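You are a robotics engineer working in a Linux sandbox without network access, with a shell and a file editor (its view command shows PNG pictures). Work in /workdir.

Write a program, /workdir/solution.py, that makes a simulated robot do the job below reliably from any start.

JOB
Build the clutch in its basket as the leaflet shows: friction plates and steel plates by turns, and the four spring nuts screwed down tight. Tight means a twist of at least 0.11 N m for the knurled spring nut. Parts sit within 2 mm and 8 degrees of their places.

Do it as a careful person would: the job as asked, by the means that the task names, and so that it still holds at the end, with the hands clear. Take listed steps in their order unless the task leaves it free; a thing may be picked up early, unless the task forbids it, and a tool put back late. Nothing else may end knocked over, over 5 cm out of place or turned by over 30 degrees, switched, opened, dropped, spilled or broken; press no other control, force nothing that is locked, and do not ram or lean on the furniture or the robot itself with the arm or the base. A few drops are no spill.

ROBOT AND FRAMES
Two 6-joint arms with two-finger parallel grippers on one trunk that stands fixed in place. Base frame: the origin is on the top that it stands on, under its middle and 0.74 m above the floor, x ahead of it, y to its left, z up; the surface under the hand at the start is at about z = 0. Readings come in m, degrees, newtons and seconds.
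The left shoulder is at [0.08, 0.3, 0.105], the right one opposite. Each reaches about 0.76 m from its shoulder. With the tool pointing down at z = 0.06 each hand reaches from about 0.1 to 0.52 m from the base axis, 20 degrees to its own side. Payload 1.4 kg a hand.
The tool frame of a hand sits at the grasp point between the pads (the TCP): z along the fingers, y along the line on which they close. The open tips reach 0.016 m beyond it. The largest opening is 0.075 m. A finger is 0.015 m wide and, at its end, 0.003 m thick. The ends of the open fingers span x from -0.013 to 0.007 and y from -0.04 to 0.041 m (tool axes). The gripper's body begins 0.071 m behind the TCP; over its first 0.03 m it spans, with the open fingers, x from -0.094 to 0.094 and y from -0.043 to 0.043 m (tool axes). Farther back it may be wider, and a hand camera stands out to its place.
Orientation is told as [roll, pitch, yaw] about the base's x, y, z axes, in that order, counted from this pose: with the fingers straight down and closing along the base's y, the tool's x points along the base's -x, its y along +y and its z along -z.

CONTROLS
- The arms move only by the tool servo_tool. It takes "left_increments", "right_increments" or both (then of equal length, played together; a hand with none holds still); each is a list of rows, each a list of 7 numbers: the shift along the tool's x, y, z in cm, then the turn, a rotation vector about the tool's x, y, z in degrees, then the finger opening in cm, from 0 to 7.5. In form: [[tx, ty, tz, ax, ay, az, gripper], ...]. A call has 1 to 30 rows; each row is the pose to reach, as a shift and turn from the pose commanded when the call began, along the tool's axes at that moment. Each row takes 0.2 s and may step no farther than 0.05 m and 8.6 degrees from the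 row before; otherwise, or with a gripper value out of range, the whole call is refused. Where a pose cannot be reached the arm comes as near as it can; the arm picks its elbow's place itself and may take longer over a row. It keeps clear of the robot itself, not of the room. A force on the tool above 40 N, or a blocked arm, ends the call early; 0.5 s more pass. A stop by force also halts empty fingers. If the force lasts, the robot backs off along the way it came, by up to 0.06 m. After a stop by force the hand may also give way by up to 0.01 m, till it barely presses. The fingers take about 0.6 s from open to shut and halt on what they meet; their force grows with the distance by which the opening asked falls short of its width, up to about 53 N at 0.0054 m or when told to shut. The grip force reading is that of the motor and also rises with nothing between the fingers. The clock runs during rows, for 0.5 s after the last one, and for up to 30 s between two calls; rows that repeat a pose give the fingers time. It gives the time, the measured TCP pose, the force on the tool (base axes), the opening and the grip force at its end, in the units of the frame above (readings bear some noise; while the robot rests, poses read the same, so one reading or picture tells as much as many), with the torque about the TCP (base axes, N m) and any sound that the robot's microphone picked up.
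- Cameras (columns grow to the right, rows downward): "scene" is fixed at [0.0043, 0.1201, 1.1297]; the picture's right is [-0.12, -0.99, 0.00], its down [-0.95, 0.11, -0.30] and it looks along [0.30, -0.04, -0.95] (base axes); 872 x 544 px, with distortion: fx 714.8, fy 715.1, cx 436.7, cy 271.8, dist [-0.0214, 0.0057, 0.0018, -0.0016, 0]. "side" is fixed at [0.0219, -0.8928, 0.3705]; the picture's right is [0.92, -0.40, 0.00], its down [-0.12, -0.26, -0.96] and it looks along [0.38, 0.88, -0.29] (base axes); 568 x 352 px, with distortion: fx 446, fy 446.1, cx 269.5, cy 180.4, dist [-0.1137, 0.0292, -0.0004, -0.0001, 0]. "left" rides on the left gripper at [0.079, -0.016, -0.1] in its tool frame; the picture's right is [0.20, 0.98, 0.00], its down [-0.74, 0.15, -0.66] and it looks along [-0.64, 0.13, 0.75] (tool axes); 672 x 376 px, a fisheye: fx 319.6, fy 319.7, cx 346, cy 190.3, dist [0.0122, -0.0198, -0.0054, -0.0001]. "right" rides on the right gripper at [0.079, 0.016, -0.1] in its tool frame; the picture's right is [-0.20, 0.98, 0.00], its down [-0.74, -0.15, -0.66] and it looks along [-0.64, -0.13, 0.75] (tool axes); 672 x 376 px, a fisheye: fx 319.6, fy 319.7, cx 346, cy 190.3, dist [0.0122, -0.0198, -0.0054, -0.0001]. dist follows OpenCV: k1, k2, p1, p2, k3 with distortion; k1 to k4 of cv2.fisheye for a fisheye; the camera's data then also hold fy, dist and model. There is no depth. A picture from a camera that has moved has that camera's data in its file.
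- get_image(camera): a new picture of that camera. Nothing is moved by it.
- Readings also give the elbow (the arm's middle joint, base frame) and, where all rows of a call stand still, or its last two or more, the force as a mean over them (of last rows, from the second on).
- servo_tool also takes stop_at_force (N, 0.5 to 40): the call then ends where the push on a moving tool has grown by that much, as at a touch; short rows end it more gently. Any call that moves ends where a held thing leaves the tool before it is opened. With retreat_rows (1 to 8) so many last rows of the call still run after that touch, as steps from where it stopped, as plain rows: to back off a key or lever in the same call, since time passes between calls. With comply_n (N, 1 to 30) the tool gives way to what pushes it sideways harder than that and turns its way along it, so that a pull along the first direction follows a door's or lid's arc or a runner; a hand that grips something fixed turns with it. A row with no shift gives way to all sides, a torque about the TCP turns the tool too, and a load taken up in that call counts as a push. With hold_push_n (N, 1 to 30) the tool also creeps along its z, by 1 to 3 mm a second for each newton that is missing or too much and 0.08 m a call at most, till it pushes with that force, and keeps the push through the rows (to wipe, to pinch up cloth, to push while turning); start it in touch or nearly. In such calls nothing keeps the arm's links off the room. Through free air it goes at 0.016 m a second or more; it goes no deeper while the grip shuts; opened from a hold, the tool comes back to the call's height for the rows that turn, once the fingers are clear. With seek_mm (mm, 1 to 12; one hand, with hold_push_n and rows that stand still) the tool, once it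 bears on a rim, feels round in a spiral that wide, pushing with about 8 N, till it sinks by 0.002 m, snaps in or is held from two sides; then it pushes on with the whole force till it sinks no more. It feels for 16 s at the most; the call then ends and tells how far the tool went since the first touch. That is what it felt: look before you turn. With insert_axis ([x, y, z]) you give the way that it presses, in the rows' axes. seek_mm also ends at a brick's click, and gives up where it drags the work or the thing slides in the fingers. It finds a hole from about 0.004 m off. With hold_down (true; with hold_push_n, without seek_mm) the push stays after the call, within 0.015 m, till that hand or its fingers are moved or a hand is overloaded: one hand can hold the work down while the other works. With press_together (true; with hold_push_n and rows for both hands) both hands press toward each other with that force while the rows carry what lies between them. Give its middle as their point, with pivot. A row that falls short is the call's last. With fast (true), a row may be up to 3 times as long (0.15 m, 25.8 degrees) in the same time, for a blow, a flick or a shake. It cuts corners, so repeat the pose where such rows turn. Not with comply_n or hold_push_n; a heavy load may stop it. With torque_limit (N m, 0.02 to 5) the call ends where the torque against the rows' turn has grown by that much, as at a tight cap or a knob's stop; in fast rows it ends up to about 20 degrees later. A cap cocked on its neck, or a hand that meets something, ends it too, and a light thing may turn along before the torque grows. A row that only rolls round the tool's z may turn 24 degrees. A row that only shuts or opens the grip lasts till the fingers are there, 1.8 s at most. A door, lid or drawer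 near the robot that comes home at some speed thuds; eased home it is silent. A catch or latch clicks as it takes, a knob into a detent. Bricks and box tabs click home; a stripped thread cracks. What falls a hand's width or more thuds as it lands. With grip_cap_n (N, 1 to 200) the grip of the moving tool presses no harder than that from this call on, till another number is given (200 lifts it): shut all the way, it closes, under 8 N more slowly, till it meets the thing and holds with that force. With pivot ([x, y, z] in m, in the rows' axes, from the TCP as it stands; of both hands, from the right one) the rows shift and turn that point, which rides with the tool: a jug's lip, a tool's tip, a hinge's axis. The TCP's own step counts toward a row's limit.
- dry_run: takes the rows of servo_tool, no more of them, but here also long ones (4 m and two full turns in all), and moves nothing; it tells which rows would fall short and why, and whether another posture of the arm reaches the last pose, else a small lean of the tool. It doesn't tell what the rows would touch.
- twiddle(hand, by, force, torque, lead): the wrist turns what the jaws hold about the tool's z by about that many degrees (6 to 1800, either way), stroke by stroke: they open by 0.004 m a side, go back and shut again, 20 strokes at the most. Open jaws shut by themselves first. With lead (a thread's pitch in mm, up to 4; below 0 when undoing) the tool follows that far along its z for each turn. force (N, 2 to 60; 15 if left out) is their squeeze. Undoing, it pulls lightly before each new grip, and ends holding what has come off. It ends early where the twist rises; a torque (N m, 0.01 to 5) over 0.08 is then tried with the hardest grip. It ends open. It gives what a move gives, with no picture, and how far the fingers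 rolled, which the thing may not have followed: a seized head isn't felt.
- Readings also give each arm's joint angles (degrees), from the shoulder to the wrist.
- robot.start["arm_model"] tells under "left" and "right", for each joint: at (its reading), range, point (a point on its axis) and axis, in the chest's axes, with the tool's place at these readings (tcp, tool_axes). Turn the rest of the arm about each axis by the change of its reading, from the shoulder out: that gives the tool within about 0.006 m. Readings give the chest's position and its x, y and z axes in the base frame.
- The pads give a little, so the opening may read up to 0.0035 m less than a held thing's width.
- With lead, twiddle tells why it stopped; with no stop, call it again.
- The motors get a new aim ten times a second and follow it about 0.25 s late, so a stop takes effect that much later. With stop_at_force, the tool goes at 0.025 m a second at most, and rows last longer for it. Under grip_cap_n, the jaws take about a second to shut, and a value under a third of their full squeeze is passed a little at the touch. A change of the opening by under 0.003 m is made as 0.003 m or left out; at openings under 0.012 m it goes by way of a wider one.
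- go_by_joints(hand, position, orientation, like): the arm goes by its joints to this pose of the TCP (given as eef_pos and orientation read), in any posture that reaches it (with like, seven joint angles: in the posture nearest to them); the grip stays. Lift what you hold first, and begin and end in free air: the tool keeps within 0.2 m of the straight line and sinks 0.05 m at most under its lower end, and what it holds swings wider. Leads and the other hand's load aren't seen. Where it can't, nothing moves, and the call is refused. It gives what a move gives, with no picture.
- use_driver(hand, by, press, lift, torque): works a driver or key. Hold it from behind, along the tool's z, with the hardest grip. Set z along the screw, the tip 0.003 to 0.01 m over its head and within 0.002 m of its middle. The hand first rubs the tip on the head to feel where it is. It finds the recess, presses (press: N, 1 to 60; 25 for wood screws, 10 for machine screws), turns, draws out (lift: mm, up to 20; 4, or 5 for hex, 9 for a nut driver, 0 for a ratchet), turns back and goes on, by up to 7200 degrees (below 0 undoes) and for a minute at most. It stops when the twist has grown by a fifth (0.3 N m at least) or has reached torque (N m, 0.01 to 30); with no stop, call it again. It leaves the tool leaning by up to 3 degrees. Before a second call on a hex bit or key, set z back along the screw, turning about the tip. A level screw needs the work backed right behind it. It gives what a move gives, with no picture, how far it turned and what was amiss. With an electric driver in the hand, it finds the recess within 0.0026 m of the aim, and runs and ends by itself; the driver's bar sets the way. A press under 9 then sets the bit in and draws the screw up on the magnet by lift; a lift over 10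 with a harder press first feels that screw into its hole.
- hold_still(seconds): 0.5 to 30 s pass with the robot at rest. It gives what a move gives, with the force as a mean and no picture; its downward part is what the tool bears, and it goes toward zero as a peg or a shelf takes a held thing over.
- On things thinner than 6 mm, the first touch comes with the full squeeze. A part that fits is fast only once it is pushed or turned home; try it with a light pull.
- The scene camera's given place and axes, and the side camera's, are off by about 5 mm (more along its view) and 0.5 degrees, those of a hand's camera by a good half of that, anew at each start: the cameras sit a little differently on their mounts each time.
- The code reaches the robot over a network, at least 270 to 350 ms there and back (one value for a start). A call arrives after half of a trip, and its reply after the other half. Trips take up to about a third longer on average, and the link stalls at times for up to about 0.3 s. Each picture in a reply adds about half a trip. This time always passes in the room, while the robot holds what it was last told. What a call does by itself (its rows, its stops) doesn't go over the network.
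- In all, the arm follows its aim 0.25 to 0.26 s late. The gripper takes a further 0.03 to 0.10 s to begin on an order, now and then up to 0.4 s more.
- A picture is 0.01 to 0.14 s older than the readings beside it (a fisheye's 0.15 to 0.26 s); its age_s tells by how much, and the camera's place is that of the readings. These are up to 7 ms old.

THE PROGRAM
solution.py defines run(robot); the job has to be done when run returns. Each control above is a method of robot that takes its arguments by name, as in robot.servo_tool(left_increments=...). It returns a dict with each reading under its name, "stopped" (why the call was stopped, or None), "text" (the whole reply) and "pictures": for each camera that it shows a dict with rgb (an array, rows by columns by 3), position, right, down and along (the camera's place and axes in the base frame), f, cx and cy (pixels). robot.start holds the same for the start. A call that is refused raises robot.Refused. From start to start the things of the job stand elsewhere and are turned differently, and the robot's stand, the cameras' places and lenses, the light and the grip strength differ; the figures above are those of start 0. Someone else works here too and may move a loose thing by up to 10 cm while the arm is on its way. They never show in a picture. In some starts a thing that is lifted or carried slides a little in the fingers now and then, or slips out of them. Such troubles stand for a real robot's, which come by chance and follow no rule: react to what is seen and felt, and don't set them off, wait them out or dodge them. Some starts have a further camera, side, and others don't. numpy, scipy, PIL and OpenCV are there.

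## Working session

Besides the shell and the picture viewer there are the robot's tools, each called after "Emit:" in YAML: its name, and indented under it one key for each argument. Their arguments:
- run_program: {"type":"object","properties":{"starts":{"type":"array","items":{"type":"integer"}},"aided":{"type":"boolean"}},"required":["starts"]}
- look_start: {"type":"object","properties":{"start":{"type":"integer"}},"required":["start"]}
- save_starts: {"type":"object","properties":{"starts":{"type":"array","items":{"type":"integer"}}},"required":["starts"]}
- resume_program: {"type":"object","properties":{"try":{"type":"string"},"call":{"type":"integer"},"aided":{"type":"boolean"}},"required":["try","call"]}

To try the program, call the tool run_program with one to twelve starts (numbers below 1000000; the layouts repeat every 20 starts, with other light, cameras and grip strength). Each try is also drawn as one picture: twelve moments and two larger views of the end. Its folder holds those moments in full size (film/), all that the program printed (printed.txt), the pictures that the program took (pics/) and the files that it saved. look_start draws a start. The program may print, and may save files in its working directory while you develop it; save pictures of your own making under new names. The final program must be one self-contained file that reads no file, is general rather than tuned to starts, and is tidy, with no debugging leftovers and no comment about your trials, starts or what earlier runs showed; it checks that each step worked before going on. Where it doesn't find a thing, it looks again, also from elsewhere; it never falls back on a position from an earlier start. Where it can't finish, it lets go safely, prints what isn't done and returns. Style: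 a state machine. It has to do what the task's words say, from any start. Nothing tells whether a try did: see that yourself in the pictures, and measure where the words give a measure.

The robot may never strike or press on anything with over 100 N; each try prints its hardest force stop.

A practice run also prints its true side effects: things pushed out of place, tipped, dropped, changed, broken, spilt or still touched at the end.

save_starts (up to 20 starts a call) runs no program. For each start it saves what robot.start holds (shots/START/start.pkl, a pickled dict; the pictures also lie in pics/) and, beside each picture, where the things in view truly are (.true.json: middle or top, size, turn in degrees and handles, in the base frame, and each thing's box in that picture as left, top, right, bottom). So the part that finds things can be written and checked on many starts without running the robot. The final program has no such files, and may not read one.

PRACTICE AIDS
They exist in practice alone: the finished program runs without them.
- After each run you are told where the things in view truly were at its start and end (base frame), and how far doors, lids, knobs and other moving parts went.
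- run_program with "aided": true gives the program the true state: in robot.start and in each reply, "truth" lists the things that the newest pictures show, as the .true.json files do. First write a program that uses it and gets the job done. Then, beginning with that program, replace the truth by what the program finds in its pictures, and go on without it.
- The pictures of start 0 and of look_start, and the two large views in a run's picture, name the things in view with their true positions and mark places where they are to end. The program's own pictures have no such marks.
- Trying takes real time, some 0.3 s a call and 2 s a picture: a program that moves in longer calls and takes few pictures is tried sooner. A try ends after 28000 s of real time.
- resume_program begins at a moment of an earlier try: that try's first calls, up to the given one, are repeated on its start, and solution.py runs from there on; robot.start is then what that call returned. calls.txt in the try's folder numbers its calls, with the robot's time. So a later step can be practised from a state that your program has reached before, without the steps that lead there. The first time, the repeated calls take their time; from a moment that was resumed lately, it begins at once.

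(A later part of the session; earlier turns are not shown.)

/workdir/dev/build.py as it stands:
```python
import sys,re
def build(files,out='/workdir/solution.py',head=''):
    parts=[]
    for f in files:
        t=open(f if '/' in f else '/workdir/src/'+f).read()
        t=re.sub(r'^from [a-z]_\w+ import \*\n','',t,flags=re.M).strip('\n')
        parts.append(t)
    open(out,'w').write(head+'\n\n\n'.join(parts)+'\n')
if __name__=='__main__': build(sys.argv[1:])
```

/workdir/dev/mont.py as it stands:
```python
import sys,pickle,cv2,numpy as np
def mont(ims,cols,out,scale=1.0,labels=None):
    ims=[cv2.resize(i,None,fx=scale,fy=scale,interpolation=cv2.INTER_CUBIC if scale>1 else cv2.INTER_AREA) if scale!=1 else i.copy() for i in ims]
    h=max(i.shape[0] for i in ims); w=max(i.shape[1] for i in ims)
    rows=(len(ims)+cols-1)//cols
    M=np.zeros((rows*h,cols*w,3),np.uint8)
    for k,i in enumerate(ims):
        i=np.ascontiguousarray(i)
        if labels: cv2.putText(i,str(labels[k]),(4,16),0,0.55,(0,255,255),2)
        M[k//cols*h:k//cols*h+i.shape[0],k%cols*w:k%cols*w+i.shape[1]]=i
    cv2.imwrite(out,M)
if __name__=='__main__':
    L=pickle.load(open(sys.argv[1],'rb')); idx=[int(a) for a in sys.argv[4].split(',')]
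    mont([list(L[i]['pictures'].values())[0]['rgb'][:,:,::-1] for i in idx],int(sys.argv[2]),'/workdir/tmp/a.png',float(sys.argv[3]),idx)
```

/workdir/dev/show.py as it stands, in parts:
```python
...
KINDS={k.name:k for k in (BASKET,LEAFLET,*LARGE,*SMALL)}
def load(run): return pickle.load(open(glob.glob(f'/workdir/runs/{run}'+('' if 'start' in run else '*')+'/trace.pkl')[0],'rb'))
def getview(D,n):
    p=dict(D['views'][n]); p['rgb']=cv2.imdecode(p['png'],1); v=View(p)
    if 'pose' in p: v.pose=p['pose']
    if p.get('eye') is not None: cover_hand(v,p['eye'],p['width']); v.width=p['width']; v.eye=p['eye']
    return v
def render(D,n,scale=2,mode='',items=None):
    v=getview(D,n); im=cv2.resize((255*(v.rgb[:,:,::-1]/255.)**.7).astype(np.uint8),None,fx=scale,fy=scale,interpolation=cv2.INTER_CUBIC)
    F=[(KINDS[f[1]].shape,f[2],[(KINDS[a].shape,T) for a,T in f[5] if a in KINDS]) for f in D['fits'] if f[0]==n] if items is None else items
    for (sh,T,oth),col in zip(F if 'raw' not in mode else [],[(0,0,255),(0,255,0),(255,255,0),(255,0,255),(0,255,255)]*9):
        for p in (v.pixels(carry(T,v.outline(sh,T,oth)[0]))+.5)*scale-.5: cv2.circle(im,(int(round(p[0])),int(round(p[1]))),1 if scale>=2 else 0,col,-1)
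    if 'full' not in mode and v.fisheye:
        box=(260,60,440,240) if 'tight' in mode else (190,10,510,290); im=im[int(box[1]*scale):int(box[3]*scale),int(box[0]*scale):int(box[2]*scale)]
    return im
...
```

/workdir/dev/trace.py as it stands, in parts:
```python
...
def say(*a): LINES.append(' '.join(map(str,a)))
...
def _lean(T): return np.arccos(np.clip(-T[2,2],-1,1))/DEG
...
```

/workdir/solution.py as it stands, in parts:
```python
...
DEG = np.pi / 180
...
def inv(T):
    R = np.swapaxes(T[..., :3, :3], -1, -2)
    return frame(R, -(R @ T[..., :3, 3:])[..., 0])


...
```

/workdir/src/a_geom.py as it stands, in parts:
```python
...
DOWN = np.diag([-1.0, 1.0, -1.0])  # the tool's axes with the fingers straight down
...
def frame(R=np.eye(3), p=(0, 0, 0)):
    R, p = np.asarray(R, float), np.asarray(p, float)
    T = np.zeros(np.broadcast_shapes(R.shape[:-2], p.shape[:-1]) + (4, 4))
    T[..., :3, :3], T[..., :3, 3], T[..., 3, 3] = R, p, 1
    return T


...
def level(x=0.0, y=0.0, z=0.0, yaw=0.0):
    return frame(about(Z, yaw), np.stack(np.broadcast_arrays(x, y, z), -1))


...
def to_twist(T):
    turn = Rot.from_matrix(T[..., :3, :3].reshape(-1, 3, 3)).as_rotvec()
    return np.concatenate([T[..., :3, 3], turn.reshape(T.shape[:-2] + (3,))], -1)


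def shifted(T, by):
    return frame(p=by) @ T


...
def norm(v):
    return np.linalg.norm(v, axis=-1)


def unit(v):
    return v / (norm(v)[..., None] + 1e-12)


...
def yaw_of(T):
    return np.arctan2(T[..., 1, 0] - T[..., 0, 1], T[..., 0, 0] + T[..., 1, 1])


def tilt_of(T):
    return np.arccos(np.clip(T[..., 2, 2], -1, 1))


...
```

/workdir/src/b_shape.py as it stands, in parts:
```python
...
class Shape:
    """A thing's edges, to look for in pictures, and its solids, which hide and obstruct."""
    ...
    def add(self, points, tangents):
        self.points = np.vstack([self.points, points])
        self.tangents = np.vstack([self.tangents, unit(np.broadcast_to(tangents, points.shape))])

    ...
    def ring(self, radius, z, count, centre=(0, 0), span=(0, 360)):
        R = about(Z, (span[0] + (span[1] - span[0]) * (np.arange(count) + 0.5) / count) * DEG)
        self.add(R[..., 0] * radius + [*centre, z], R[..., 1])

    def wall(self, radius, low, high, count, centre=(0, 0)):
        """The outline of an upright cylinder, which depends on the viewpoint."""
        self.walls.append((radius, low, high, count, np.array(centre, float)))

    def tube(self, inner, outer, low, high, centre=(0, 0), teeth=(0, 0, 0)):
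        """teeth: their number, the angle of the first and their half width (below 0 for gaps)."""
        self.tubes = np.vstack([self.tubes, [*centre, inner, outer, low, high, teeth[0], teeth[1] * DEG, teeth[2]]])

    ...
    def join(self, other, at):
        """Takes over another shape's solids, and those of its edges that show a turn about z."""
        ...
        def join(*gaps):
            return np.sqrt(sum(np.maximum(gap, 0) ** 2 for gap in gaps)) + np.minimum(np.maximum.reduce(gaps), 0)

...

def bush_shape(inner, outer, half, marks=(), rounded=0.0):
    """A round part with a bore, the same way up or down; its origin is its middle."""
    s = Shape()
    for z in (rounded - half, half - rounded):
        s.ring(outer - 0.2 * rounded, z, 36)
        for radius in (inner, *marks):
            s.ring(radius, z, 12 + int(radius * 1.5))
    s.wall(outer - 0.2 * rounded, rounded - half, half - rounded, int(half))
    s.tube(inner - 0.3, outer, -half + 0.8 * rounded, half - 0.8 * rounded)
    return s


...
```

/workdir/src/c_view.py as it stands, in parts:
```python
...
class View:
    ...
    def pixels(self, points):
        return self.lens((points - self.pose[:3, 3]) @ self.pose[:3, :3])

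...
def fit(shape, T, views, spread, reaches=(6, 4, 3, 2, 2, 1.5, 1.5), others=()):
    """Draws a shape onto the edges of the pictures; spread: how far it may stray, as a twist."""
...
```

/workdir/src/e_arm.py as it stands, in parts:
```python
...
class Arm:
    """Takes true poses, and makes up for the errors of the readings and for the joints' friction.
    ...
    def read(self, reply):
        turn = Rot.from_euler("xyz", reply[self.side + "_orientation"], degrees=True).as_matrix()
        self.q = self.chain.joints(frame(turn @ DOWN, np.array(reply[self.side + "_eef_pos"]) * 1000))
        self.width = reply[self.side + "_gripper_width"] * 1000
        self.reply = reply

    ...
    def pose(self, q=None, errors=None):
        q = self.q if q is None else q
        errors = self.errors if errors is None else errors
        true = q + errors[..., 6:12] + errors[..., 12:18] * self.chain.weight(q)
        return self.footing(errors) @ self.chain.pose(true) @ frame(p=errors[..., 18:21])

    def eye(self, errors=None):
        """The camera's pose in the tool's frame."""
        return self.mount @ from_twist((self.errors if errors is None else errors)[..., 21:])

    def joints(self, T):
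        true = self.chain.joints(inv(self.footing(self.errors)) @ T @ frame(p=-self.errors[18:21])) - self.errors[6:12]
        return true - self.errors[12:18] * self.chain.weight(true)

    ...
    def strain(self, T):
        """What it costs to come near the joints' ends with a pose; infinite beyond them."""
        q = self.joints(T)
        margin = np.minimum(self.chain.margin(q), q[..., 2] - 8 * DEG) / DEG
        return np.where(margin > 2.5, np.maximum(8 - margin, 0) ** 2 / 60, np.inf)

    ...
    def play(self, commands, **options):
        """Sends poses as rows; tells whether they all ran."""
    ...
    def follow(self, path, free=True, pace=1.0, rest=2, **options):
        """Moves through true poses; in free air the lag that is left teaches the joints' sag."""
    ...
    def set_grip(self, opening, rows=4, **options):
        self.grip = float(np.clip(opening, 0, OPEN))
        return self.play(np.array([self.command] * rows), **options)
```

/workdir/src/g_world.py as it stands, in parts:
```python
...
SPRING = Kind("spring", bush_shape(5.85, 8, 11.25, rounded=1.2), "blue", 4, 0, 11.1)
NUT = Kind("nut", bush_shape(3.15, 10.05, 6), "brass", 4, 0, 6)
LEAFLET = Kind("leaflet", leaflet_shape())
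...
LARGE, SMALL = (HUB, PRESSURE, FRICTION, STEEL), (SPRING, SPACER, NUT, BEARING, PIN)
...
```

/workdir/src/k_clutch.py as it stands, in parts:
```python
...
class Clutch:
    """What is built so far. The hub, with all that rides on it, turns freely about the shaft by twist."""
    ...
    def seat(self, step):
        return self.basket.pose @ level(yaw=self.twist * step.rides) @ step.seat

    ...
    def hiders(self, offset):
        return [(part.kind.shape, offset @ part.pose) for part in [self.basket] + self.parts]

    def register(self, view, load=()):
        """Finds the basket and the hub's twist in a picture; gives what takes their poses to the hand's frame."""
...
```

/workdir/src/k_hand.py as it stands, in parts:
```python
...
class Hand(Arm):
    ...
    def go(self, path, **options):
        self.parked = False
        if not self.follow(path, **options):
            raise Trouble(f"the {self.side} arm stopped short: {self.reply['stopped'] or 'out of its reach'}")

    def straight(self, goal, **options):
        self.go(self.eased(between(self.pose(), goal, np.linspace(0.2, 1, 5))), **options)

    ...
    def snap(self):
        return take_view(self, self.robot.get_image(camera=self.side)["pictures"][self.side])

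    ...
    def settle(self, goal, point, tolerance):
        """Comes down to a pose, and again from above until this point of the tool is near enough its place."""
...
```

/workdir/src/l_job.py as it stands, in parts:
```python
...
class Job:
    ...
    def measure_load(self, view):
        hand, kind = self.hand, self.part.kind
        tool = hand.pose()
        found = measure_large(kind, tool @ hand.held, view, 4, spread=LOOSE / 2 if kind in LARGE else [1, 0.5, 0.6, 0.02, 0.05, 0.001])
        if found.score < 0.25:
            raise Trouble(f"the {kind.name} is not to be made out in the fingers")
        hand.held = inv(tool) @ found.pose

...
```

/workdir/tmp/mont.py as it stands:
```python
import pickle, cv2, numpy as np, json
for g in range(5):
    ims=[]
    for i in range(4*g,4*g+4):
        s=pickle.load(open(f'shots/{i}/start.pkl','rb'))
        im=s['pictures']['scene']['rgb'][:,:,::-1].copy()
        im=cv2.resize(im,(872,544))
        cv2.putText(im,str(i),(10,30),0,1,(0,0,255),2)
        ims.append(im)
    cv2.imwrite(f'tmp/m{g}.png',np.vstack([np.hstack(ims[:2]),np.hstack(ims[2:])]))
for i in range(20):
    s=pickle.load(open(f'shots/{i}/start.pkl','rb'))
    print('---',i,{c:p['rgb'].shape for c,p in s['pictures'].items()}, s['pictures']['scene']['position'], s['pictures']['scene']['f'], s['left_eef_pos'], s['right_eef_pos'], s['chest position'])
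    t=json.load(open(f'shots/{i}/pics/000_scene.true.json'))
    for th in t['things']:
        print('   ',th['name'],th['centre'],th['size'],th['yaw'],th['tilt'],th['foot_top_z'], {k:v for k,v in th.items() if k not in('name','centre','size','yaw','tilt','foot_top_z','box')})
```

View /workdir/tmp/a.png

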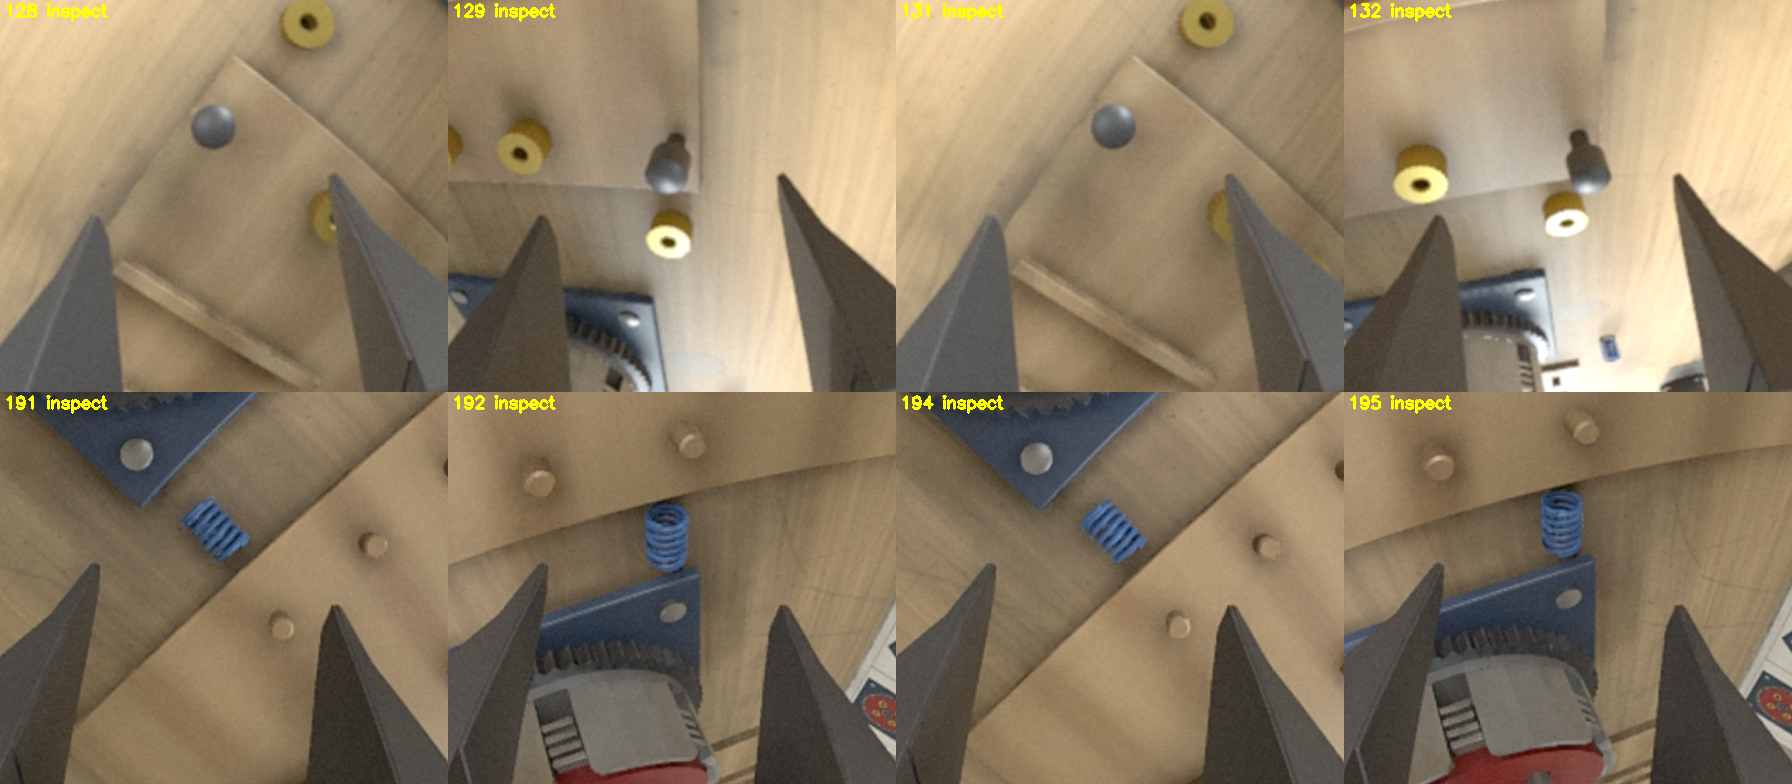

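```bash
cd /workdir; cat > tmp/e0.py <<'E'
def setup(job):
    c=Clutch(job.built[0]); c.twist=4*DEG
    for t in job.built[1:]: c.add(t)
    return c
def nutfit(hand,c,step):
    v=hand.snap(); off=c.register(v); seat=off@c.seat(step); best=None
    for dz in range(0,13,2):
        f=fit(NUT.shape,seat@level(z=dz),[v],[.4,.4,3,.03,.03,.001],(3,2,2,1.5),c.hiders(off)); best=f if best is None or f.score>best.score else best
    say('  NUT',round(best.score,2),to_twist(inv(seat)@best.pose)[:3],'tilt %.1f twist %.1f'%(tilt_of(best.pose)/DEG,c.twist/DEG),'tool',(inv(seat)@hand.pose())[:3,3]); return seat
def lineup(job,c,roll=105):
    hand=job.hand; step=c.step
    hand.straight(shifted(hand.pose(),10*Z),pace=.3)
    q=hand.joints(hand.pose()); q[5]=roll*DEG; hand.go(hand.pose(np.linspace(hand.q,q,12)))
    for attempt in range(5):
        v=hand.snap(); job.measure_load(v); off=c.register(v,[(NUT.shape,hand.pose()@hand.held)]); seat=off@c.seat(step)
        nut=hand.pose()@hand.held; miss=(inv(seat)@nut)[:3,3]; say('miss',miss,'tilt',tilt_of(nut)/DEG,'held',hand.held[:3,3],'lean',_lean(hand.pose()))
        target=seat@level(yaw=yaw_of(inv(seat)@nut))
        if attempt and norm(miss[:2])<0.6: break
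        hand.settle(target@level(z=10)@inv(hand.held),hand.held[:3,3],0.5)
    return target
E
cat tmp/e0.py > tmp/e.py; cat >> tmp/e.py <<'E'
def experiment(job):
    hand=job.hand; c=setup(job); step=c.step
    target=lineup(job,c)
    def rep(s): say(s,'nut',(inv(target)@hand.pose()@hand.held)[:3,3],'q6 %.0f'%(hand.q[5]/DEG),'w %.1f'%hand.width,hand.reply['left_wrist_force'],hand.reply['left_torque'])
    for z in (6,3,0,-3):
        hand.straight(target@level(z=z)@inv(hand.held),pace=.07,free=False); rep('down %d'%z)
    nutfit(hand,c,step)
    for k in range(7):
        q=hand.chain.joints(hand.command); qs=np.tile(q,(18,1)); qs[:,5]=np.linspace(q[5],-105*DEG,19)[1:]
        hand.play(hand.chain.pose(qs),torque_limit=0.15); rep('turn %d'%k)
        hand.set_grip(26,5); rep('open')
        q=hand.chain.joints(hand.command); qs=np.tile(q,(10,1)); qs[:,5]=np.linspace(q[5],105*DEG,11)[1:]
        hand.play(hand.chain.pose(qs)); rep('back'); nutfit(hand,c,step)
        hand.set_grip(0,5); rep('shut')
E
python3 dev/mk.py resume=014_start0:1053 exp=tmp/e.py
```

```text
resume at (1053, 'lower', 17)
['align', 'calibrate', 'check', 'choose', 'inspect', 'lower', 'pick', 'plan', 'recover', 'set_aside', 'set_out', 'survey']
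```

Emit:
resume_program:
  try: "014_start0"
  call: 1053

```text
start 0: the program ran to its end; ended at 2382 s after 22 calls; force stops 0; side effects: spring nut is still touched; picture: runs/017_start0/film.png
truly, at the start (base frame, m): clutch basket middle [0.31, 0.06, 0.035], turned -90.0 degrees; hub spacer middle [0.568, 0.337, 0.004], turned 127.0 degrees; clutch hub middle [0.466, 0.07, 0.032], turned -87.0 degrees; friction plate middle [0.286, 0.476, 0.019], turned -92.0 degrees; steel plate middle [0.296, -0.182, 0.018], turned -89.0 degrees; friction plate middle [0.28, 0.332, 0.019], turned -92.0 degrees; steel plate middle [0.298, -0.326, 0.018], turned -89.0 degrees; friction plate middle [0.43, 0.471, 0.019], turned -92.0 degrees; steel plate middle [0.44, -0.18, 0.018], turned -89.0 degrees; friction plate middle [0.424, 0.327, 0.019], turned -92.0 degrees; red pressure plate middle [0.441, -0.401, 0.021], turned -87.0 degrees; lifter bearing middle [0.497, -0.023, 0.006], turned -103.0 degrees; lifter pin middle [0.322, -0.05, 0.013], turned -128.0 degrees; clutch spring middle [0.224, 0.222, 0.02], turned -34.0 degrees; clutch spring middle [0.203, 0.059, 0.011], turned 91.0 degrees; clutch spring middle [0.315, 0.21, 0.02], turned -26.0 degrees
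truly, at the end (base frame, m): clutch basket middle [0.31, 0.06, 0.035], turned -90.0 degrees; clutch hub middle [0.31, 0.06, 0.072], turned -86.0 degrees; friction plate middle [0.31, 0.061, 0.046], turned -90.0 degrees; steel plate middle [0.309, 0.06, 0.053], turned -177.0 degrees; friction plate middle [0.31, 0.06, 0.061], turned -90.0 degrees; red pressure plate middle [0.31, 0.061, 0.075], turned 4.0 degrees; lifter bearing middle [0.31, 0.061, 0.087], turned 153.0 degrees; lifter pin middle [0.31, 0.061, 0.093], turned 89.0 degrees; clutch spring middle [0.329, 0.083, 0.082], turned -169.0 degrees; clutch spring middle [0.291, 0.038, 0.082], turned 36.0 degrees; clutch spring middle [0.288, 0.079, 0.082], turned 47.0 degrees; clutch spring middle [0.332, 0.042, 0.082], turned -140.0 degrees; knurled spring nut middle [0.142, -0.133, 0.006], turned -79.0 degrees; knurled spring nut middle [0.287, 0.076, 0.109], turned 91.0 degrees; knurled spring nut middle [0.343, -0.084, 0.015], turned -89.0 degrees; knurled spring nut middle [0.389, -0.083, 0.015], turned -89.0 degrees
:3,3]-s.chain.pose(s.q)[:3,3],(s.chain.joints(c[-1])-s.q)/DEG,s.sag/DEG); return r
  File "solution.py", line 742, in play
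    self.read(self.robot.servo_tool(**{self.side + "_increments": rows.tolist()}, **options))
              ~~~~~~~~~~~~~~~~~~~~~^^^^^^^^^^^^^^^^^^^^^^^^^^^^^^^^^^^^^^^^^^^^^^^^^^^^^^^^^
  File "solution.py", line 1929, in call
    s.n+=1; a=getattr(s.r,name)(**k); s.t=a.get('time',s.t)
              ~~~~~~~~~~~~~~~~~^^^^^
           ~~~~~~~~~~~~^^
Refused: row 1 steps farther than a row can; nothing moved
```

```bash
cd /workdir; grep -v "^    v" runs/017_start0/trace.txt | sed -E 's/ +/ /g' | cut -c1-170
```

```text
miss [-40.6 71.7 20. ] tilt 3.535404525747091 held [-0.2 0.2 13.2] lean 2.042876630264976
miss [ 1. -1.2 11. ] tilt 0.2834978839269807 held [-0.3 0.3 13.4] lean 1.4528852036370623
miss [ 0.5 -0.6 9.1] tilt 0.33643070496177435 held [-0.5 0.2 13.6] lean 1.3870309464041795
miss [ 0.1 -0.4 9.3] tilt 0.7234022457808739 held [-0.6 0.3 13.8] lean 1.2941476976978321
down 6 nut [0.7 0.4 5.9] q6 91 w 18.5 [1.9, -2.2, 1.0] [0.02, 0.04, 0.01]
down 3 nut [-0.4 0.5 4.3] q6 92 w 18.5 [2.1, -1.7, 2.0] [0.06, 0.07, -0.02]
down 0 nut [-0.3 0.2 4.1] q6 92 w 18.5 [0.6, -0.7, 5.9] [0.1, -0.01, -0.03]
down -3 nut [-0.3 -0.2 4. ] q6 91 w 18.5 [2.5, -1.8, 6.7] [0.07, -0.02, 0.02]
 NUT 0.62 [-0.1 0.1 3.7] tilt 0.3 twist 5.4 tool [-1.3 0.5 18.3]
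Traceback (most recent call last):
 File "solution.py", line 2008, in run
 if 'experiment' in globals(): experiment(job)
 ~~~~~~~~~~^^^^^
 File "solution.py", line 1913, in experiment
 hand.play(hand.chain.pose(qs),torque_limit=0.15); rep('turn %d'%k)
 ~~~~~~~~~^^^^^^^^^^^^^^^^^^^^^^^^^^^^^^^^^^^^^^^
 File "solution.py", line 1983, in _logplay
 r=_play(s,c,**k); CALLS[-1]+=' LAG %s q %s sag %s'%(c[-1,:3,3]-s.chain.pose(s.q)[:3,3],(s.chain.joints(c[-1])-s.q)/DEG,s.sag/DEG); return r
 File "solution.py", line 742, in play
 self.read(self.robot.servo_tool(**{self.side + "_increments": rows.tolist()}, **options))
 ~~~~~~~~~~~~~~~~~~~~~^^^^^^^^^^^^^^^^^^^^^^^^^^^^^^^^^^^^^^^^^^^^^^^^^^^^^^^^^
 File "solution.py", line 1929, in call
 s.n+=1; a=getattr(s.r,name)(**k); s.t=a.get('time',s.t)
 ~~~~~~~~~~~~~~~~~^^^^^
Refused: row 1 steps farther than a row can; nothing moved
```

```bash
cd /workdir; cat > tmp/p.py <<'E'
import sys,time; sys.path[:0]=['/workdir/src','/workdir/dev']
from show import *
for run in sys.argv[1:]:
    D=load(run); first=None; rows=[]
    def flush():
        if rows:
            r=np.array(rows); print(run,'%-9s'%kind.name[:9],'v%d'%n0,'n',len(r),'held',first[:3,3].round(1),'along %.1f sd %.1f  across(x) %.1f sd %.1f  y %.1f tilt %.1f score %.2f'%(r[:,0].mean(),r[:,0].std(),r[:,1].mean(),r[:,1].std(),r[:,2].mean(),r[:,3].mean(),r[:,4].mean()))
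        rows.clear()
    for n,V in enumerate(D['views']):
        F=[f for f in D['fits'] if f[0]==n]
        if V['state']=='pick': flush(); first=None
        if V['state']!='align' or not F: continue
        kind=KINDS[F[0][1]]; v=getview(D,n); tool=v.pose@inv(v.eye)
        if first is None: first=inv(tool)@F[0][4]; n0=n
        T=F[0][2]
        for _ in range(3): f=fit(kind.shape,T,[v],[5,5,5,.05,.05,.001 if kind in SMALL else .05],(2,2,1.5,1.5)); T=f.pose
        H=inv(tool)@T; ray=unit(first[:3,3]-v.eye[:3,3]); d=H[:3,3]-first[:3,3]; ac=unit(np.cross(Y,ray))
        rows.append([d@ray,d@ac,H[1,3],tilt_of(inv(first)@H)/DEG,f.score])
    flush()
E
python3 tmp/p.py 014_start0 014_start1 014_start2 | sort -k2,2 -s
```

```text
014_start0 bearing   v106 n 3 held [-4.8  0.  16.2] along -2.7 sd 0.2  across(x) 2.2 sd 0.0  y -0.0 tilt 1.0 score 0.63
014_start1 bearing   v121 n 4 held [ 0.3  0.  16. ] along -1.6 sd 0.4  across(x) 0.6 sd 0.0  y 0.2 tilt 1.9 score 0.55
014_start0 friction  v38 n 3 held [-1.3 50.7 13. ] along 0.7 sd 0.2  across(x) -0.8 sd 0.1  y 51.0 tilt 0.5 score 0.71
014_start0 friction  v54 n 2 held [-0.9 51.  12.3] along 1.0 sd 0.1  across(x) -0.6 sd 0.1  y 50.8 tilt 2.9 score 0.71
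014_start0 friction  v69 n 3 held [ 1.2 51.2 13.9] along 1.4 sd 0.1  across(x) -3.4 sd 0.1  y 51.0 tilt 0.7 score 0.60
014_start0 friction  v84 n 2 held [-0.8 51.3 11.3] along 0.8 sd 0.1  across(x) -1.8 sd 0.1  y 50.9 tilt 0.5 score 0.72
014_start1 friction  v39 n 3 held [ -1.  -52.8  17.1] along -0.7 sd 0.5  across(x) 0.1 sd 0.1  y -51.0 tilt 0.4 score 0.64
014_start1 friction  v56 n 14 held [-0.5 50.7 14.1] along 0.7 sd 0.6  across(x) -3.1 sd 0.5  y 50.6 tilt 1.4 score 0.56
014_start1 friction  v82 n 2 held [-0.  51.  13.9] along 0.7 sd 0.1  across(x) 0.1 sd 0.0  y 51.0 tilt 0.3 score 0.67
014_start1 friction  v96 n 4 held [ 0.6 50.8 13.4] along 1.3 sd 0.1  across(x) -0.3 sd 0.0  y 51.1 tilt 0.5 score 0.66
014_start2 friction  v38 n 5 held [ 0.2 51.4 14.1] along 1.1 sd 0.5  across(x) -3.4 sd 0.2  y 51.0 tilt 0.5 score 0.55
014_start2 friction  v56 n 4 held [-0.4 50.2 14. ] along 0.9 sd 0.2  across(x) -2.1 sd 0.1  y 51.0 tilt 0.2 score 0.64
014_start2 friction  v73 n 3 held [ 0.  51.8 12.9] along 1.0 sd 0.1  across(x) -3.4 sd 0.1  y 50.4 tilt 1.1 score 0.47
014_start0 hub       v30 n 3 held [ 6.6 -0.1 56.2] along 0.8 sd 0.0  across(x) -1.0 sd 0.0  y -0.1 tilt 0.3 score 0.59
014_start1 hub       v31 n 3 held [11.6 -1.6 57.1] along 0.7 sd 0.0  across(x) -4.7 sd 0.0  y -0.2 tilt 0.2 score 0.52
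014_start2 hub       v31 n 2 held [ 0.4  0.8 58.5] along -0.6 sd 0.0  across(x) 1.0 sd 0.0  y 0.0 tilt 0.3 score 0.53
014_start0 nut       v192 n 9 held [ 1.   0.  11.5] along 3.0 sd 0.7  across(x) 0.1 sd 0.1  y 0.4 tilt 1.0 score 0.64
014_start0 pin       v115 n 10 held [-0.1 -0.  14.7] along 0.2 sd 0.3  across(x) -0.5 sd 0.1  y -0.2 tilt 1.4 score 0.69
014_start1 pin       v140 n 4 held [-0.   0.  16.6] along 1.1 sd 0.4  across(x) 1.0 sd 0.1  y -0.2 tilt 1.2 score 0.55
014_start0 pressure  v94 n 6 held [ 6.3 -0.6 26.4] along 2.9 sd 0.0  across(x) 1.9 sd 0.0  y 0.0 tilt 0.5 score 0.70
014_start1 pressure  v105 n 10 held [-0.9 -0.  28.2] along -0.2 sd 0.1  across(x) 1.0 sd 0.0  y -0.2 tilt 0.7 score 0.53
014_start0 spacer    v23 n 2 held [ 2.3 -0.  14.6] along 0.6 sd 0.1  across(x) -0.2 sd 0.0  y 0.1 tilt 0.4 score 0.63
014_start1 spacer    v23 n 3 held [-0.5 -0.  13.4] along -1.3 sd 0.4  across(x) 0.4 sd 0.0  y -0.0 tilt 0.4 score 0.63
014_start2 spacer    v23 n 3 held [ 0.4 -0.  17. ] along -4.2 sd 0.3  across(x) 2.7 sd 0.0  y 0.1 tilt 2.5 score 0.61
014_start0 spring    v131 n 2 held [-1.4 -0.   9.6] along -2.7 sd 0.4  across(x) -1.5 sd 0.0  y 0.1 tilt 1.4 score 0.69
014_start0 spring    v139 n 9 held [-0.1  0.   7.6] along -0.2 sd 2.5  across(x) -1.1 sd 0.3  y -0.4 tilt 5.5 score 0.54
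014_start0 spring    v154 n 23 held [-0.   0.   9.1] along 3.2 sd 0.9  across(x) -0.2 sd 0.1  y 0.6 tilt 6.5 score 0.66
014_start0 spring    v183 n 3 held [2.  0.  6.7] along 0.8 sd 2.5  across(x) -0.3 sd 0.2  y 0.0 tilt 2.5 score 0.64
014_start1 spring    v150 n 3 held [ 0.   0.  10.4] along 0.4 sd 0.2  across(x) -0.8 sd 0.1  y 0.4 tilt 4.3 score 0.67
014_start1 spring    v159 n 11 held [-1.8 -0.  10.6] along 2.9 sd 1.5  across(x) -1.6 sd 0.2  y -0.4 tilt 11.9 score 0.53
014_start1 spring    v176 n 12 held [-4.3 -0.  11.6] along -0.1 sd 0.6  across(x) -0.2 sd 0.1  y -0.3 tilt 1.7 score 0.60
014_start0 steel pla v46 n 3 held [-0.7 45.2 12.6] along -0.4 sd 0.1  across(x) 0.6 sd 0.0  y 45.7 tilt 0.2 score 0.68
014_start0 steel pla v61 n 3 held [-1.  45.  12.3] along 0.3 sd 0.2  across(x) 0.2 sd 0.0  y 45.7 tilt 0.4 score 0.64
014_start0 steel pla v77 n 2 held [-1.3 46.  15.1] along -0.9 sd 0.1  across(x) -0.2 sd 0.1  y 45.7 tilt 0.3 score 0.66
014_start1 steel pla v47 n 4 held [-0.3 46.2 12.8] along -0.0 sd 0.1  across(x) -0.7 sd 0.1  y 45.7 tilt 0.6 score 0.56
014_start1 steel pla v75 n 2 held [ 0.3 45.8 12.6] along -0.3 sd 0.0  across(x) 1.0 sd 0.0  y 45.8 tilt 0.3 score 0.59
014_start1 steel pla v89 n 2 held [ 0.  45.2 13.5] along 0.1 sd 0.0  across(x) 0.6 sd 0.0  y 45.8 tilt 0.1 score 0.58
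014_start2 steel pla v48 n 3 held [-1.  44.3 12.7] along -0.4 sd 0.0  across(x) -0.0 sd 0.0  y 45.6 tilt 0.2 score 0.70
014_start2 steel pla v65 n 3 held [  1.1 -45.1  12.6] along 0.4 sd 0.1  across(x) -0.5 sd 0.0  y -45.7 tilt 0.3 score 0.57
014_start2 steel pla v81 n 5 held [ -1.5 -45.6  11.7] along 1.1 sd 0.3  across(x) -0.9 sd 0.1  y -45.7 tilt 0.6 score 0.59
```

```bash
cd /workdir; cat > tmp/p.py <<'E'
import sys,time; sys.path[:0]=['/workdir/src','/workdir/dev']
from show import *
ims=[]
def crop(D,n,T,kind,s=9,R=38):
    v=getview(D,n); im=render(D,n,s,'full',[(kind.shape,T,[])]); c=(v.pixels(T[:3,3])*s).astype(int)
    return im[c[1]-R*s:c[1]+R*s,c[0]-R*s:c[0]+R*s]
for run,ns in (('014_start0',(191,192,200,106,115)),('014_start1',(150,))):
    D=load(run)
    for n in ns:
        F=[f for f in D['fits'] if f[0]==n][0]; ims.append(crop(D,n,F[2],KINDS[F[1]]))
mont(ims,3,'/workdir/tmp/a.png')
E
python3 tmp/p.py
```

```text
(no output)
```

View /workdir/tmp/a.png

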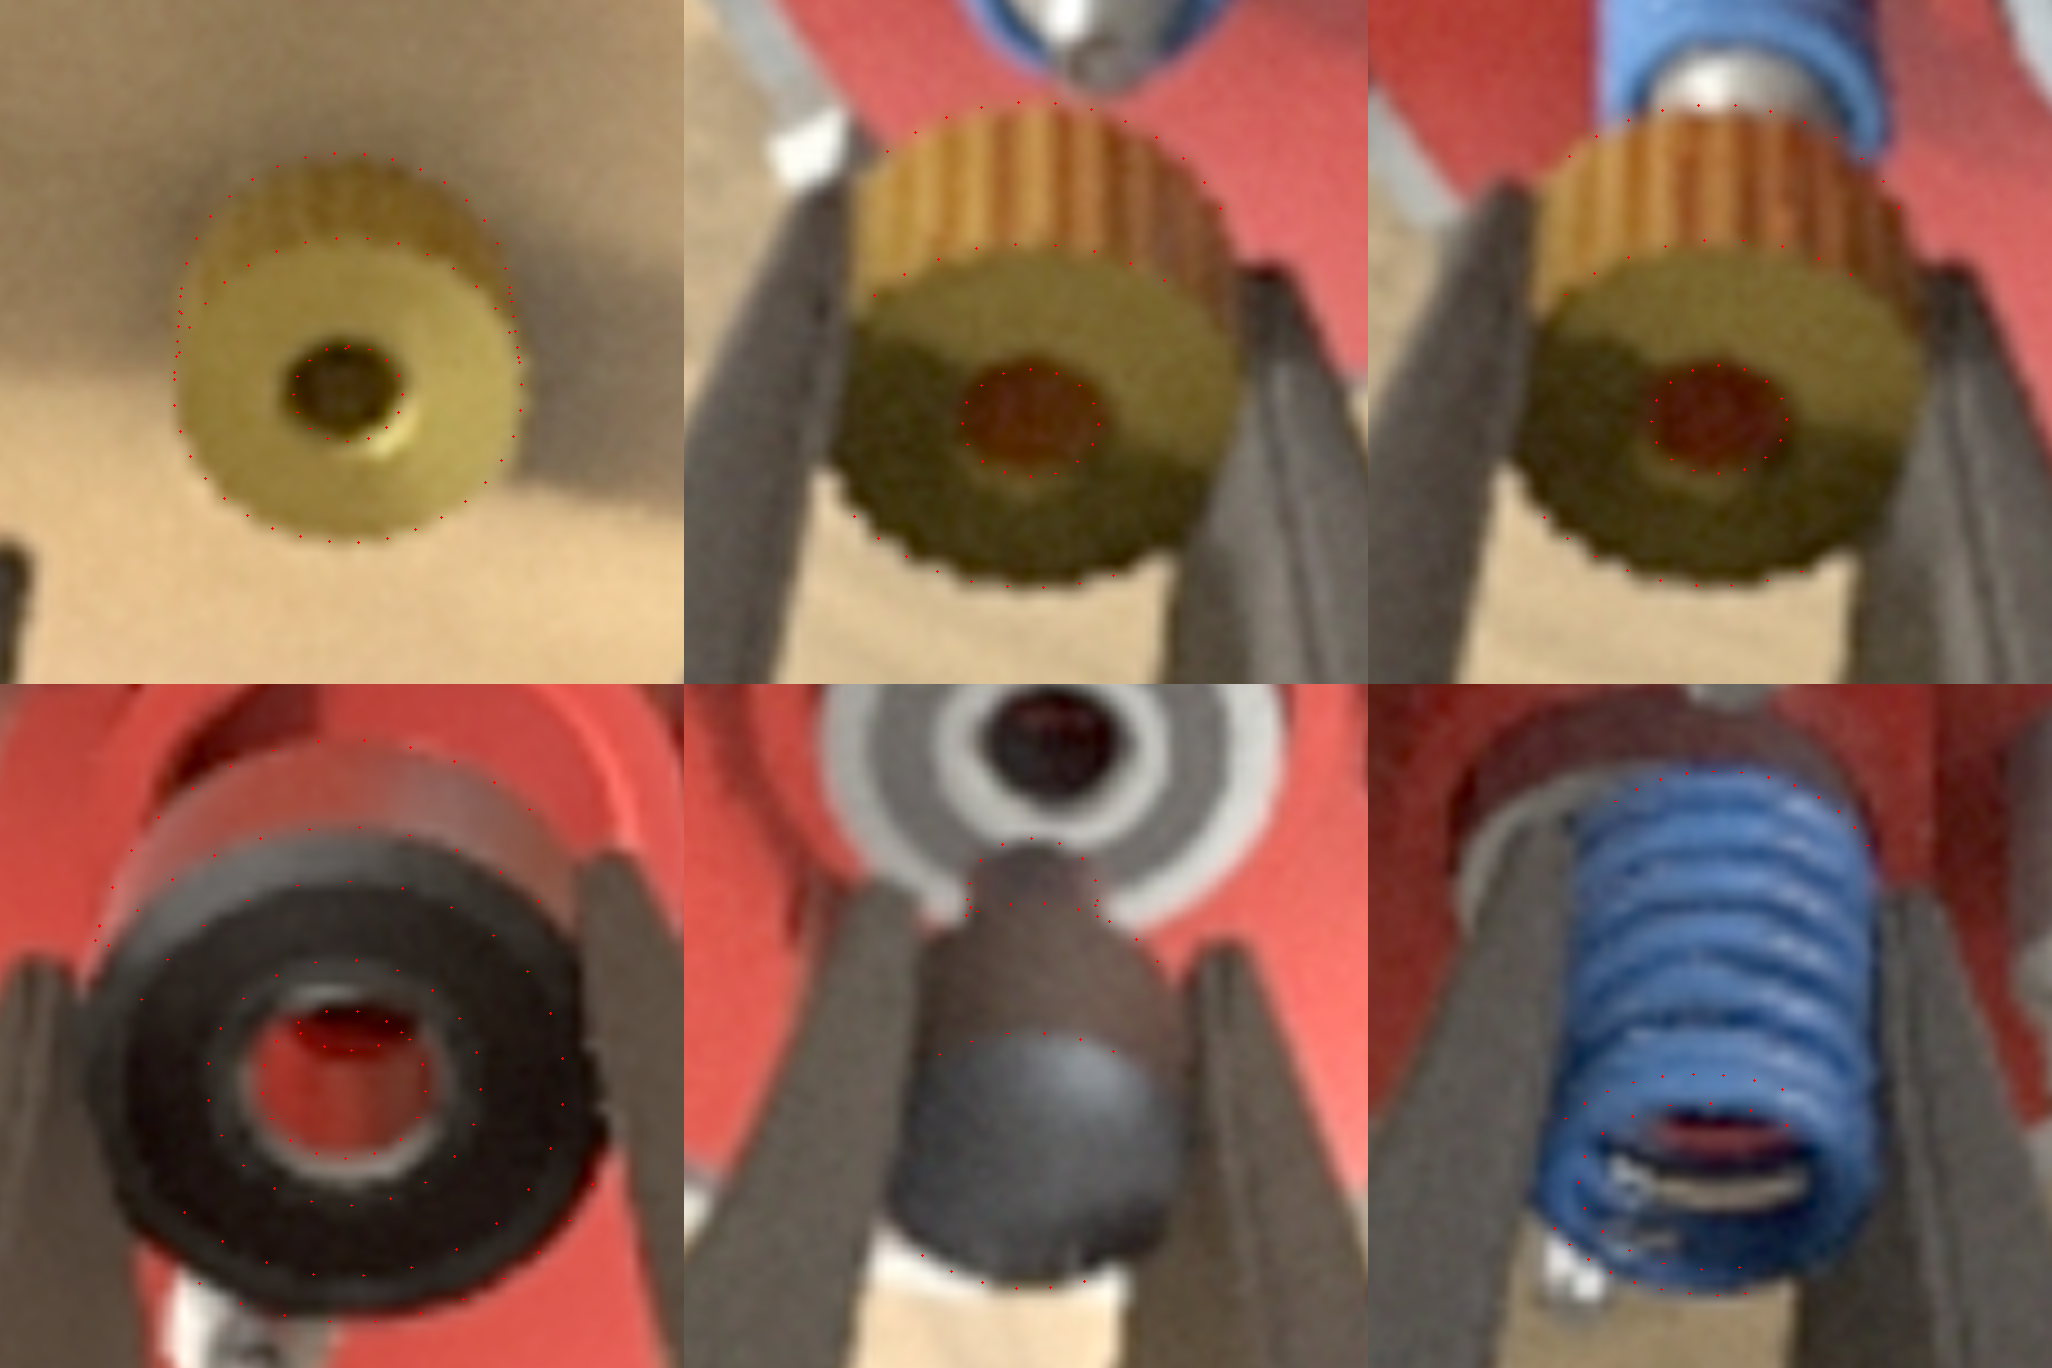

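```bash
cd /workdir; python3 - <<'E'
p='src/b_shape.py'; s=open(p).read()
s=s.replace('''def bush_shape(inner, outer, half, marks=(), rounded=0.0):
    """A round part with a bore, the same way up or down; its origin is its middle."""
    s = Shape()
    for z in (rounded - half, half - rounded):
        s.ring(outer - 0.2 * rounded, z, 36)
        for radius in (inner, *marks):
            s.ring(radius, z, 12 + int(radius * 1.5))
    s.wall(outer - 0.2 * rounded, rounded - half, half - rounded, int(half))
    s.tube(inner - 0.3, outer, -half + 0.8 * rounded, half - 0.8 * rounded)
''','''def bush_shape(inner, outer, half, marks=(), rounded=0.0, sunk=0.0):
    """A round part with a bore, the same way up or down; its origin is its middle."""
    s = Shape()
    for side in (1, -1):
        s.ring(outer - 0.2 * rounded, side * (half - rounded), 36)
        s.ring(inner, side * (half - rounded - sunk), 12 + int(inner * 1.5))
        for radius in marks:
            s.ring(radius, side * half, 12 + int(radius * 1.5))
    s.wall(outer - 0.2 * rounded, rounded - half, half - rounded, int(half))
    s.tube(inner - 0.3 + sunk, outer, -half + 0.8 * rounded, half - 0.8 * rounded)
''')
open(p,'w').write(s)
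p='src/g_world.py'; s=open(p).read()
s=s.replace("bush_shape(3.15, 10.05, 6)","bush_shape(3.15, 9.8, 6, sunk=1.0)"); open(p,'w').write(s)
E
cat > tmp/p.py <<'E'
import sys,time; sys.path[:0]=['/workdir/src','/workdir/dev']
from show import *
D=load('014_start0')
for n in (189,190,191,192,193,196,200):
    v=getview(D,n); F=[f for f in D['fits'] if f[0]==n and f[1]=='nut'][0]; T=F[2]; tool=v.pose@inv(v.eye)
    for _ in range(3): f=fit(NUT.shape,T,[v],[5,5,5,.02,.02,.001],(2,2,1.5,1.5)); T=f.pose
    print(n,T[:3,3],(inv(tool)@T)[:3,3],f.score)
import pickle
from ds import *
class R: start=pickle.load(open('shots/0/start.pkl','rb'))
hs=[Arm(R,s) for s in('left','right')]
print(hs[0].chain.hand,hs[0].chain.low/DEG,hs[0].chain.high/DEG)
ang=np.arange(-180,180,10)
for xy in [(288,79),(332,41),(240,130),(240,-50),(345,0),(240,30),(345,130)]:
    for h in hs:
        T=level(*xy,117,ang*DEG)@frame(DOWN); q=h.joints(T)
        print(xy,h.side[0],''.join('#' if np.isfinite(s) else '.' for s in h.strain(T)),'q4',(q[:,3].min()/DEG).round(),(q[:,3].max()/DEG).round())
E
python3 tmp/p.py
```

```text
189 [290.85 -99.75  20.41] [ 2.22  2.38 44.94] 0.6596490194330492
190 [ 293.13 -103.48   18.04] [ 1.28  1.17 47.66] 0.7563232121299487
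191 [ 294.85 -102.18   17.15] [ 1.47 -0.68 50.19] 0.6713234041713705
192 [294.13  81.46 124.9 ] [ 1.08  0.05 11.41] 0.7154136223518645
193 [299.29  83.9  111.07] [ 0.94  0.07 11.53] 0.6788846355902161
196 [302.58  81.21 112.52] [ 1.22 -0.06 11.19] 0.6654854633005278
200 [298.14  81.65 113.3 ] [ 0.9   0.02 11.58] 0.694136973293361
[ 44.01   0.08 166.29] [-173.   -178.    -11.77  -74.23  -88.   -118.  ] [148.    28.   161.23 101.77  88.   118.  ]
(288, 79) l ..########################.......... q4 87.0 91.0
(288, 79) r ............#....................... q4 95.0 119.0
(332, 41) l ..########################.......... q4 89.0 98.0
(332, 41) r ............#.....................## q4 94.0 119.0
(240, 130) l ..#########################......... q4 87.0 89.0
(240, 130) r .................................... q4 98.0 119.0
(240, -50) l ########.........#######............ q4 90.0 102.0
(240, -50) r ............######################## q4 87.0 90.0
(345, 0) l ..####...............#####.......... q4 92.0 108.0
(345, 0) r ...........#####...............####. q4 92.0 108.0
(240, 30) l .########################........... q4 87.0 91.0
(240, 30) r #...........######################## q4 89.0 98.0
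(345, 130) l ...#########################........ q4 87.0 92.0
(345, 130) r .................................... q4 115.0 119.0
```

```bash
cd /workdir; cat > tmp/e0.py <<'E'
def setup(job):
    c=Clutch(job.built[0]); c.twist=4*DEG
    for t in job.built[1:]: c.add(t)
    return c
def nutfit(hand,c,step):
    v=hand.snap(); off=c.register(v); seat=off@c.seat(step); best=None
    for dz in range(0,13,2):
        f=fit(NUT.shape,seat@level(z=dz),[v],[.2,.2,3,.01,.01,.001],(3,2,2,1.5),c.hiders(off)); best=f if best is None or f.score>best.score else best
    say('  NUT v%d'%v.no,round(best.score,2),to_twist(inv(seat)@best.pose)[:3],'tilt %.1f twist %.1f'%(tilt_of(best.pose)/DEG,c.twist/DEG),'tool',(inv(seat)@hand.pose())[:3,3]); return seat
def lineup(job,c,yaw=70):
    hand=job.hand; step=c.step; hand.held[:3,3]=[1,0,11.5]
    hand.straight(shifted(hand.pose(),10*Z),pace=.3)
    T=hand.pose(); y0=yaw_of(T@frame(DOWN)); hand.go(level(*T[:3,3],np.linspace(y0,yaw*DEG,30))@frame(DOWN))
    for attempt in range(5):
        v=hand.snap(); job.measure_load(v); off=c.register(v,[(NUT.shape,hand.pose()@hand.held)]); seat=off@c.seat(step)
        nut=hand.pose()@hand.held; miss=(inv(seat)@nut)[:3,3]; say('miss',miss,'tilt',tilt_of(nut)/DEG,'held',hand.held[:3,3],'lean',_lean(hand.pose()))
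        target=seat@level(yaw=yaw_of(inv(seat)@nut))
        if attempt and norm(miss[:2])<0.7: break
        hand.settle(target@level(z=10)@inv(hand.held),hand.held[:3,3],0.5)
    return target
E
cat tmp/e0.py > tmp/e.py; cat >> tmp/e.py <<'E'
def experiment(job):
    hand=job.hand; c=setup(job); step=c.step
    target=lineup(job,c,60)
    def rep(s): say(s,'nut',(inv(target)@hand.pose()@hand.held)[:3,3],'q6 %.0f'%(hand.q[5]/DEG),'w %.1f'%hand.width,hand.reply['left_wrist_force'],hand.reply['left_torque'])
    for z in (6,3,0,-3):
        hand.straight(target@level(z=z)@inv(hand.held),pace=.07,free=False); rep('down %d'%z)
    nutfit(hand,c,step)
    for k in range(8):
        z=(inv(target)@hand.pose()@hand.held)[2,3]
        ok=hand.follow(target@level(z=z-3,yaw=-np.linspace(0,180,37)*DEG)@inv(hand.held),free=False,torque_limit=0.15); rep('turn %d %s'%(k,ok))
        z=(inv(target)@hand.pose()@hand.held)[2,3]; y=yaw_of(inv(target)@hand.pose()@hand.held)%(2*np.pi)-2*np.pi; y=y if y>-4 else 0
        hand.straight(target@level(z=z+1,yaw=y)@inv(hand.held),free=False,rest=0)
        hand.set_grip(26,5); rep('open')
        hand.follow(target@level(z=z,yaw=np.linspace(y,0,37))@inv(hand.held)); rep('back'); nutfit(hand,c,step)
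        hand.set_grip(0,5); rep('shut')
E
python3 dev/mk.py resume=014_start0:1053 exp=tmp/e.py
```

```text
resume at (1053, 'lower', 17)
['align', 'calibrate', 'check', 'choose', 'inspect', 'lower', 'pick', 'plan', 'recover', 'set_aside', 'set_out', 'survey']
```

Emit:
resume_program:
  try: "014_start0"
  call: 1053

```text
start 0: the program ran to its end; ended at 2566 s after 75 calls; force stops 0; side effects: spring nut is still touched; picture: runs/018_start0/film.png
truly, at the start (base frame, m): clutch basket middle [0.31, 0.06, 0.035], turned -90.0 degrees; hub spacer middle [0.568, 0.337, 0.004], turned 127.0 degrees; clutch hub middle [0.466, 0.07, 0.032], turned -87.0 degrees; friction plate middle [0.286, 0.476, 0.019], turned -92.0 degrees; steel plate middle [0.296, -0.182, 0.018], turned -89.0 degrees; friction plate middle [0.28, 0.332, 0.019], turned -92.0 degrees; steel plate middle [0.298, -0.326, 0.018], turned -89.0 degrees; friction plate middle [0.43, 0.471, 0.019], turned -92.0 degrees; steel plate middle [0.44, -0.18, 0.018], turned -89.0 degrees; friction plate middle [0.424, 0.327, 0.019], turned -92.0 degrees; red pressure plate middle [0.441, -0.401, 0.021], turned -87.0 degrees; lifter bearing middle [0.497, -0.023, 0.006], turned -103.0 degrees; lifter pin middle [0.322, -0.05, 0.013], turned -128.0 degrees; clutch spring middle [0.224, 0.222, 0.02], turned -34.0 degrees; clutch spring middle [0.203, 0.059, 0.011], turned 91.0 degrees; clutch spring middle [0.315, 0.21, 0.02], turned -26.0 degrees
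truly, at the end (base frame, m): clutch basket middle [0.31, 0.06, 0.035], turned -90.0 degrees; clutch hub middle [0.31, 0.06, 0.072], turned -85.0 degrees; friction plate middle [0.31, 0.06, 0.046], turned -90.0 degrees; friction plate middle [0.31, 0.06, 0.061], turned -90.0 degrees; red pressure plate middle [0.31, 0.061, 0.075], turned 5.0 degrees; lifter bearing middle [0.31, 0.06, 0.087], turned 153.0 degrees; lifter pin middle [0.31, 0.061, 0.093], turned 90.0 degrees; clutch spring middle [0.328, 0.082, 0.082], turned -169.0 degrees; clutch spring middle [0.292, 0.038, 0.082], turned 35.0 degrees; clutch spring middle [0.287, 0.079, 0.082], turned 46.0 degrees; clutch spring middle [0.331, 0.042, 0.082], turned -140.0 degrees; knurled spring nut middle [0.142, -0.133, 0.006], turned -79.0 degrees; knurled spring nut middle [0.288, 0.079, 0.103], turned 95.0 degrees; knurled spring nut middle [0.343, -0.084, 0.015], turned -89.0 degrees; knurled spring nut middle [0.389, -0.083, 0.015], turned -89.0 degrees; orange t-shirt middle [0.138, -0.62, 0.011], its own corners (two of the hem, then the upper outer ends) [[0.295, -0.574, 0.009], [0.295, -0.666, 0.01], [0.193, -0.72, 0.01], [0.193, -0.519, 0.01]], the middle of its top edge [0.321, -0.62, 0.002], 29% lying open
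```

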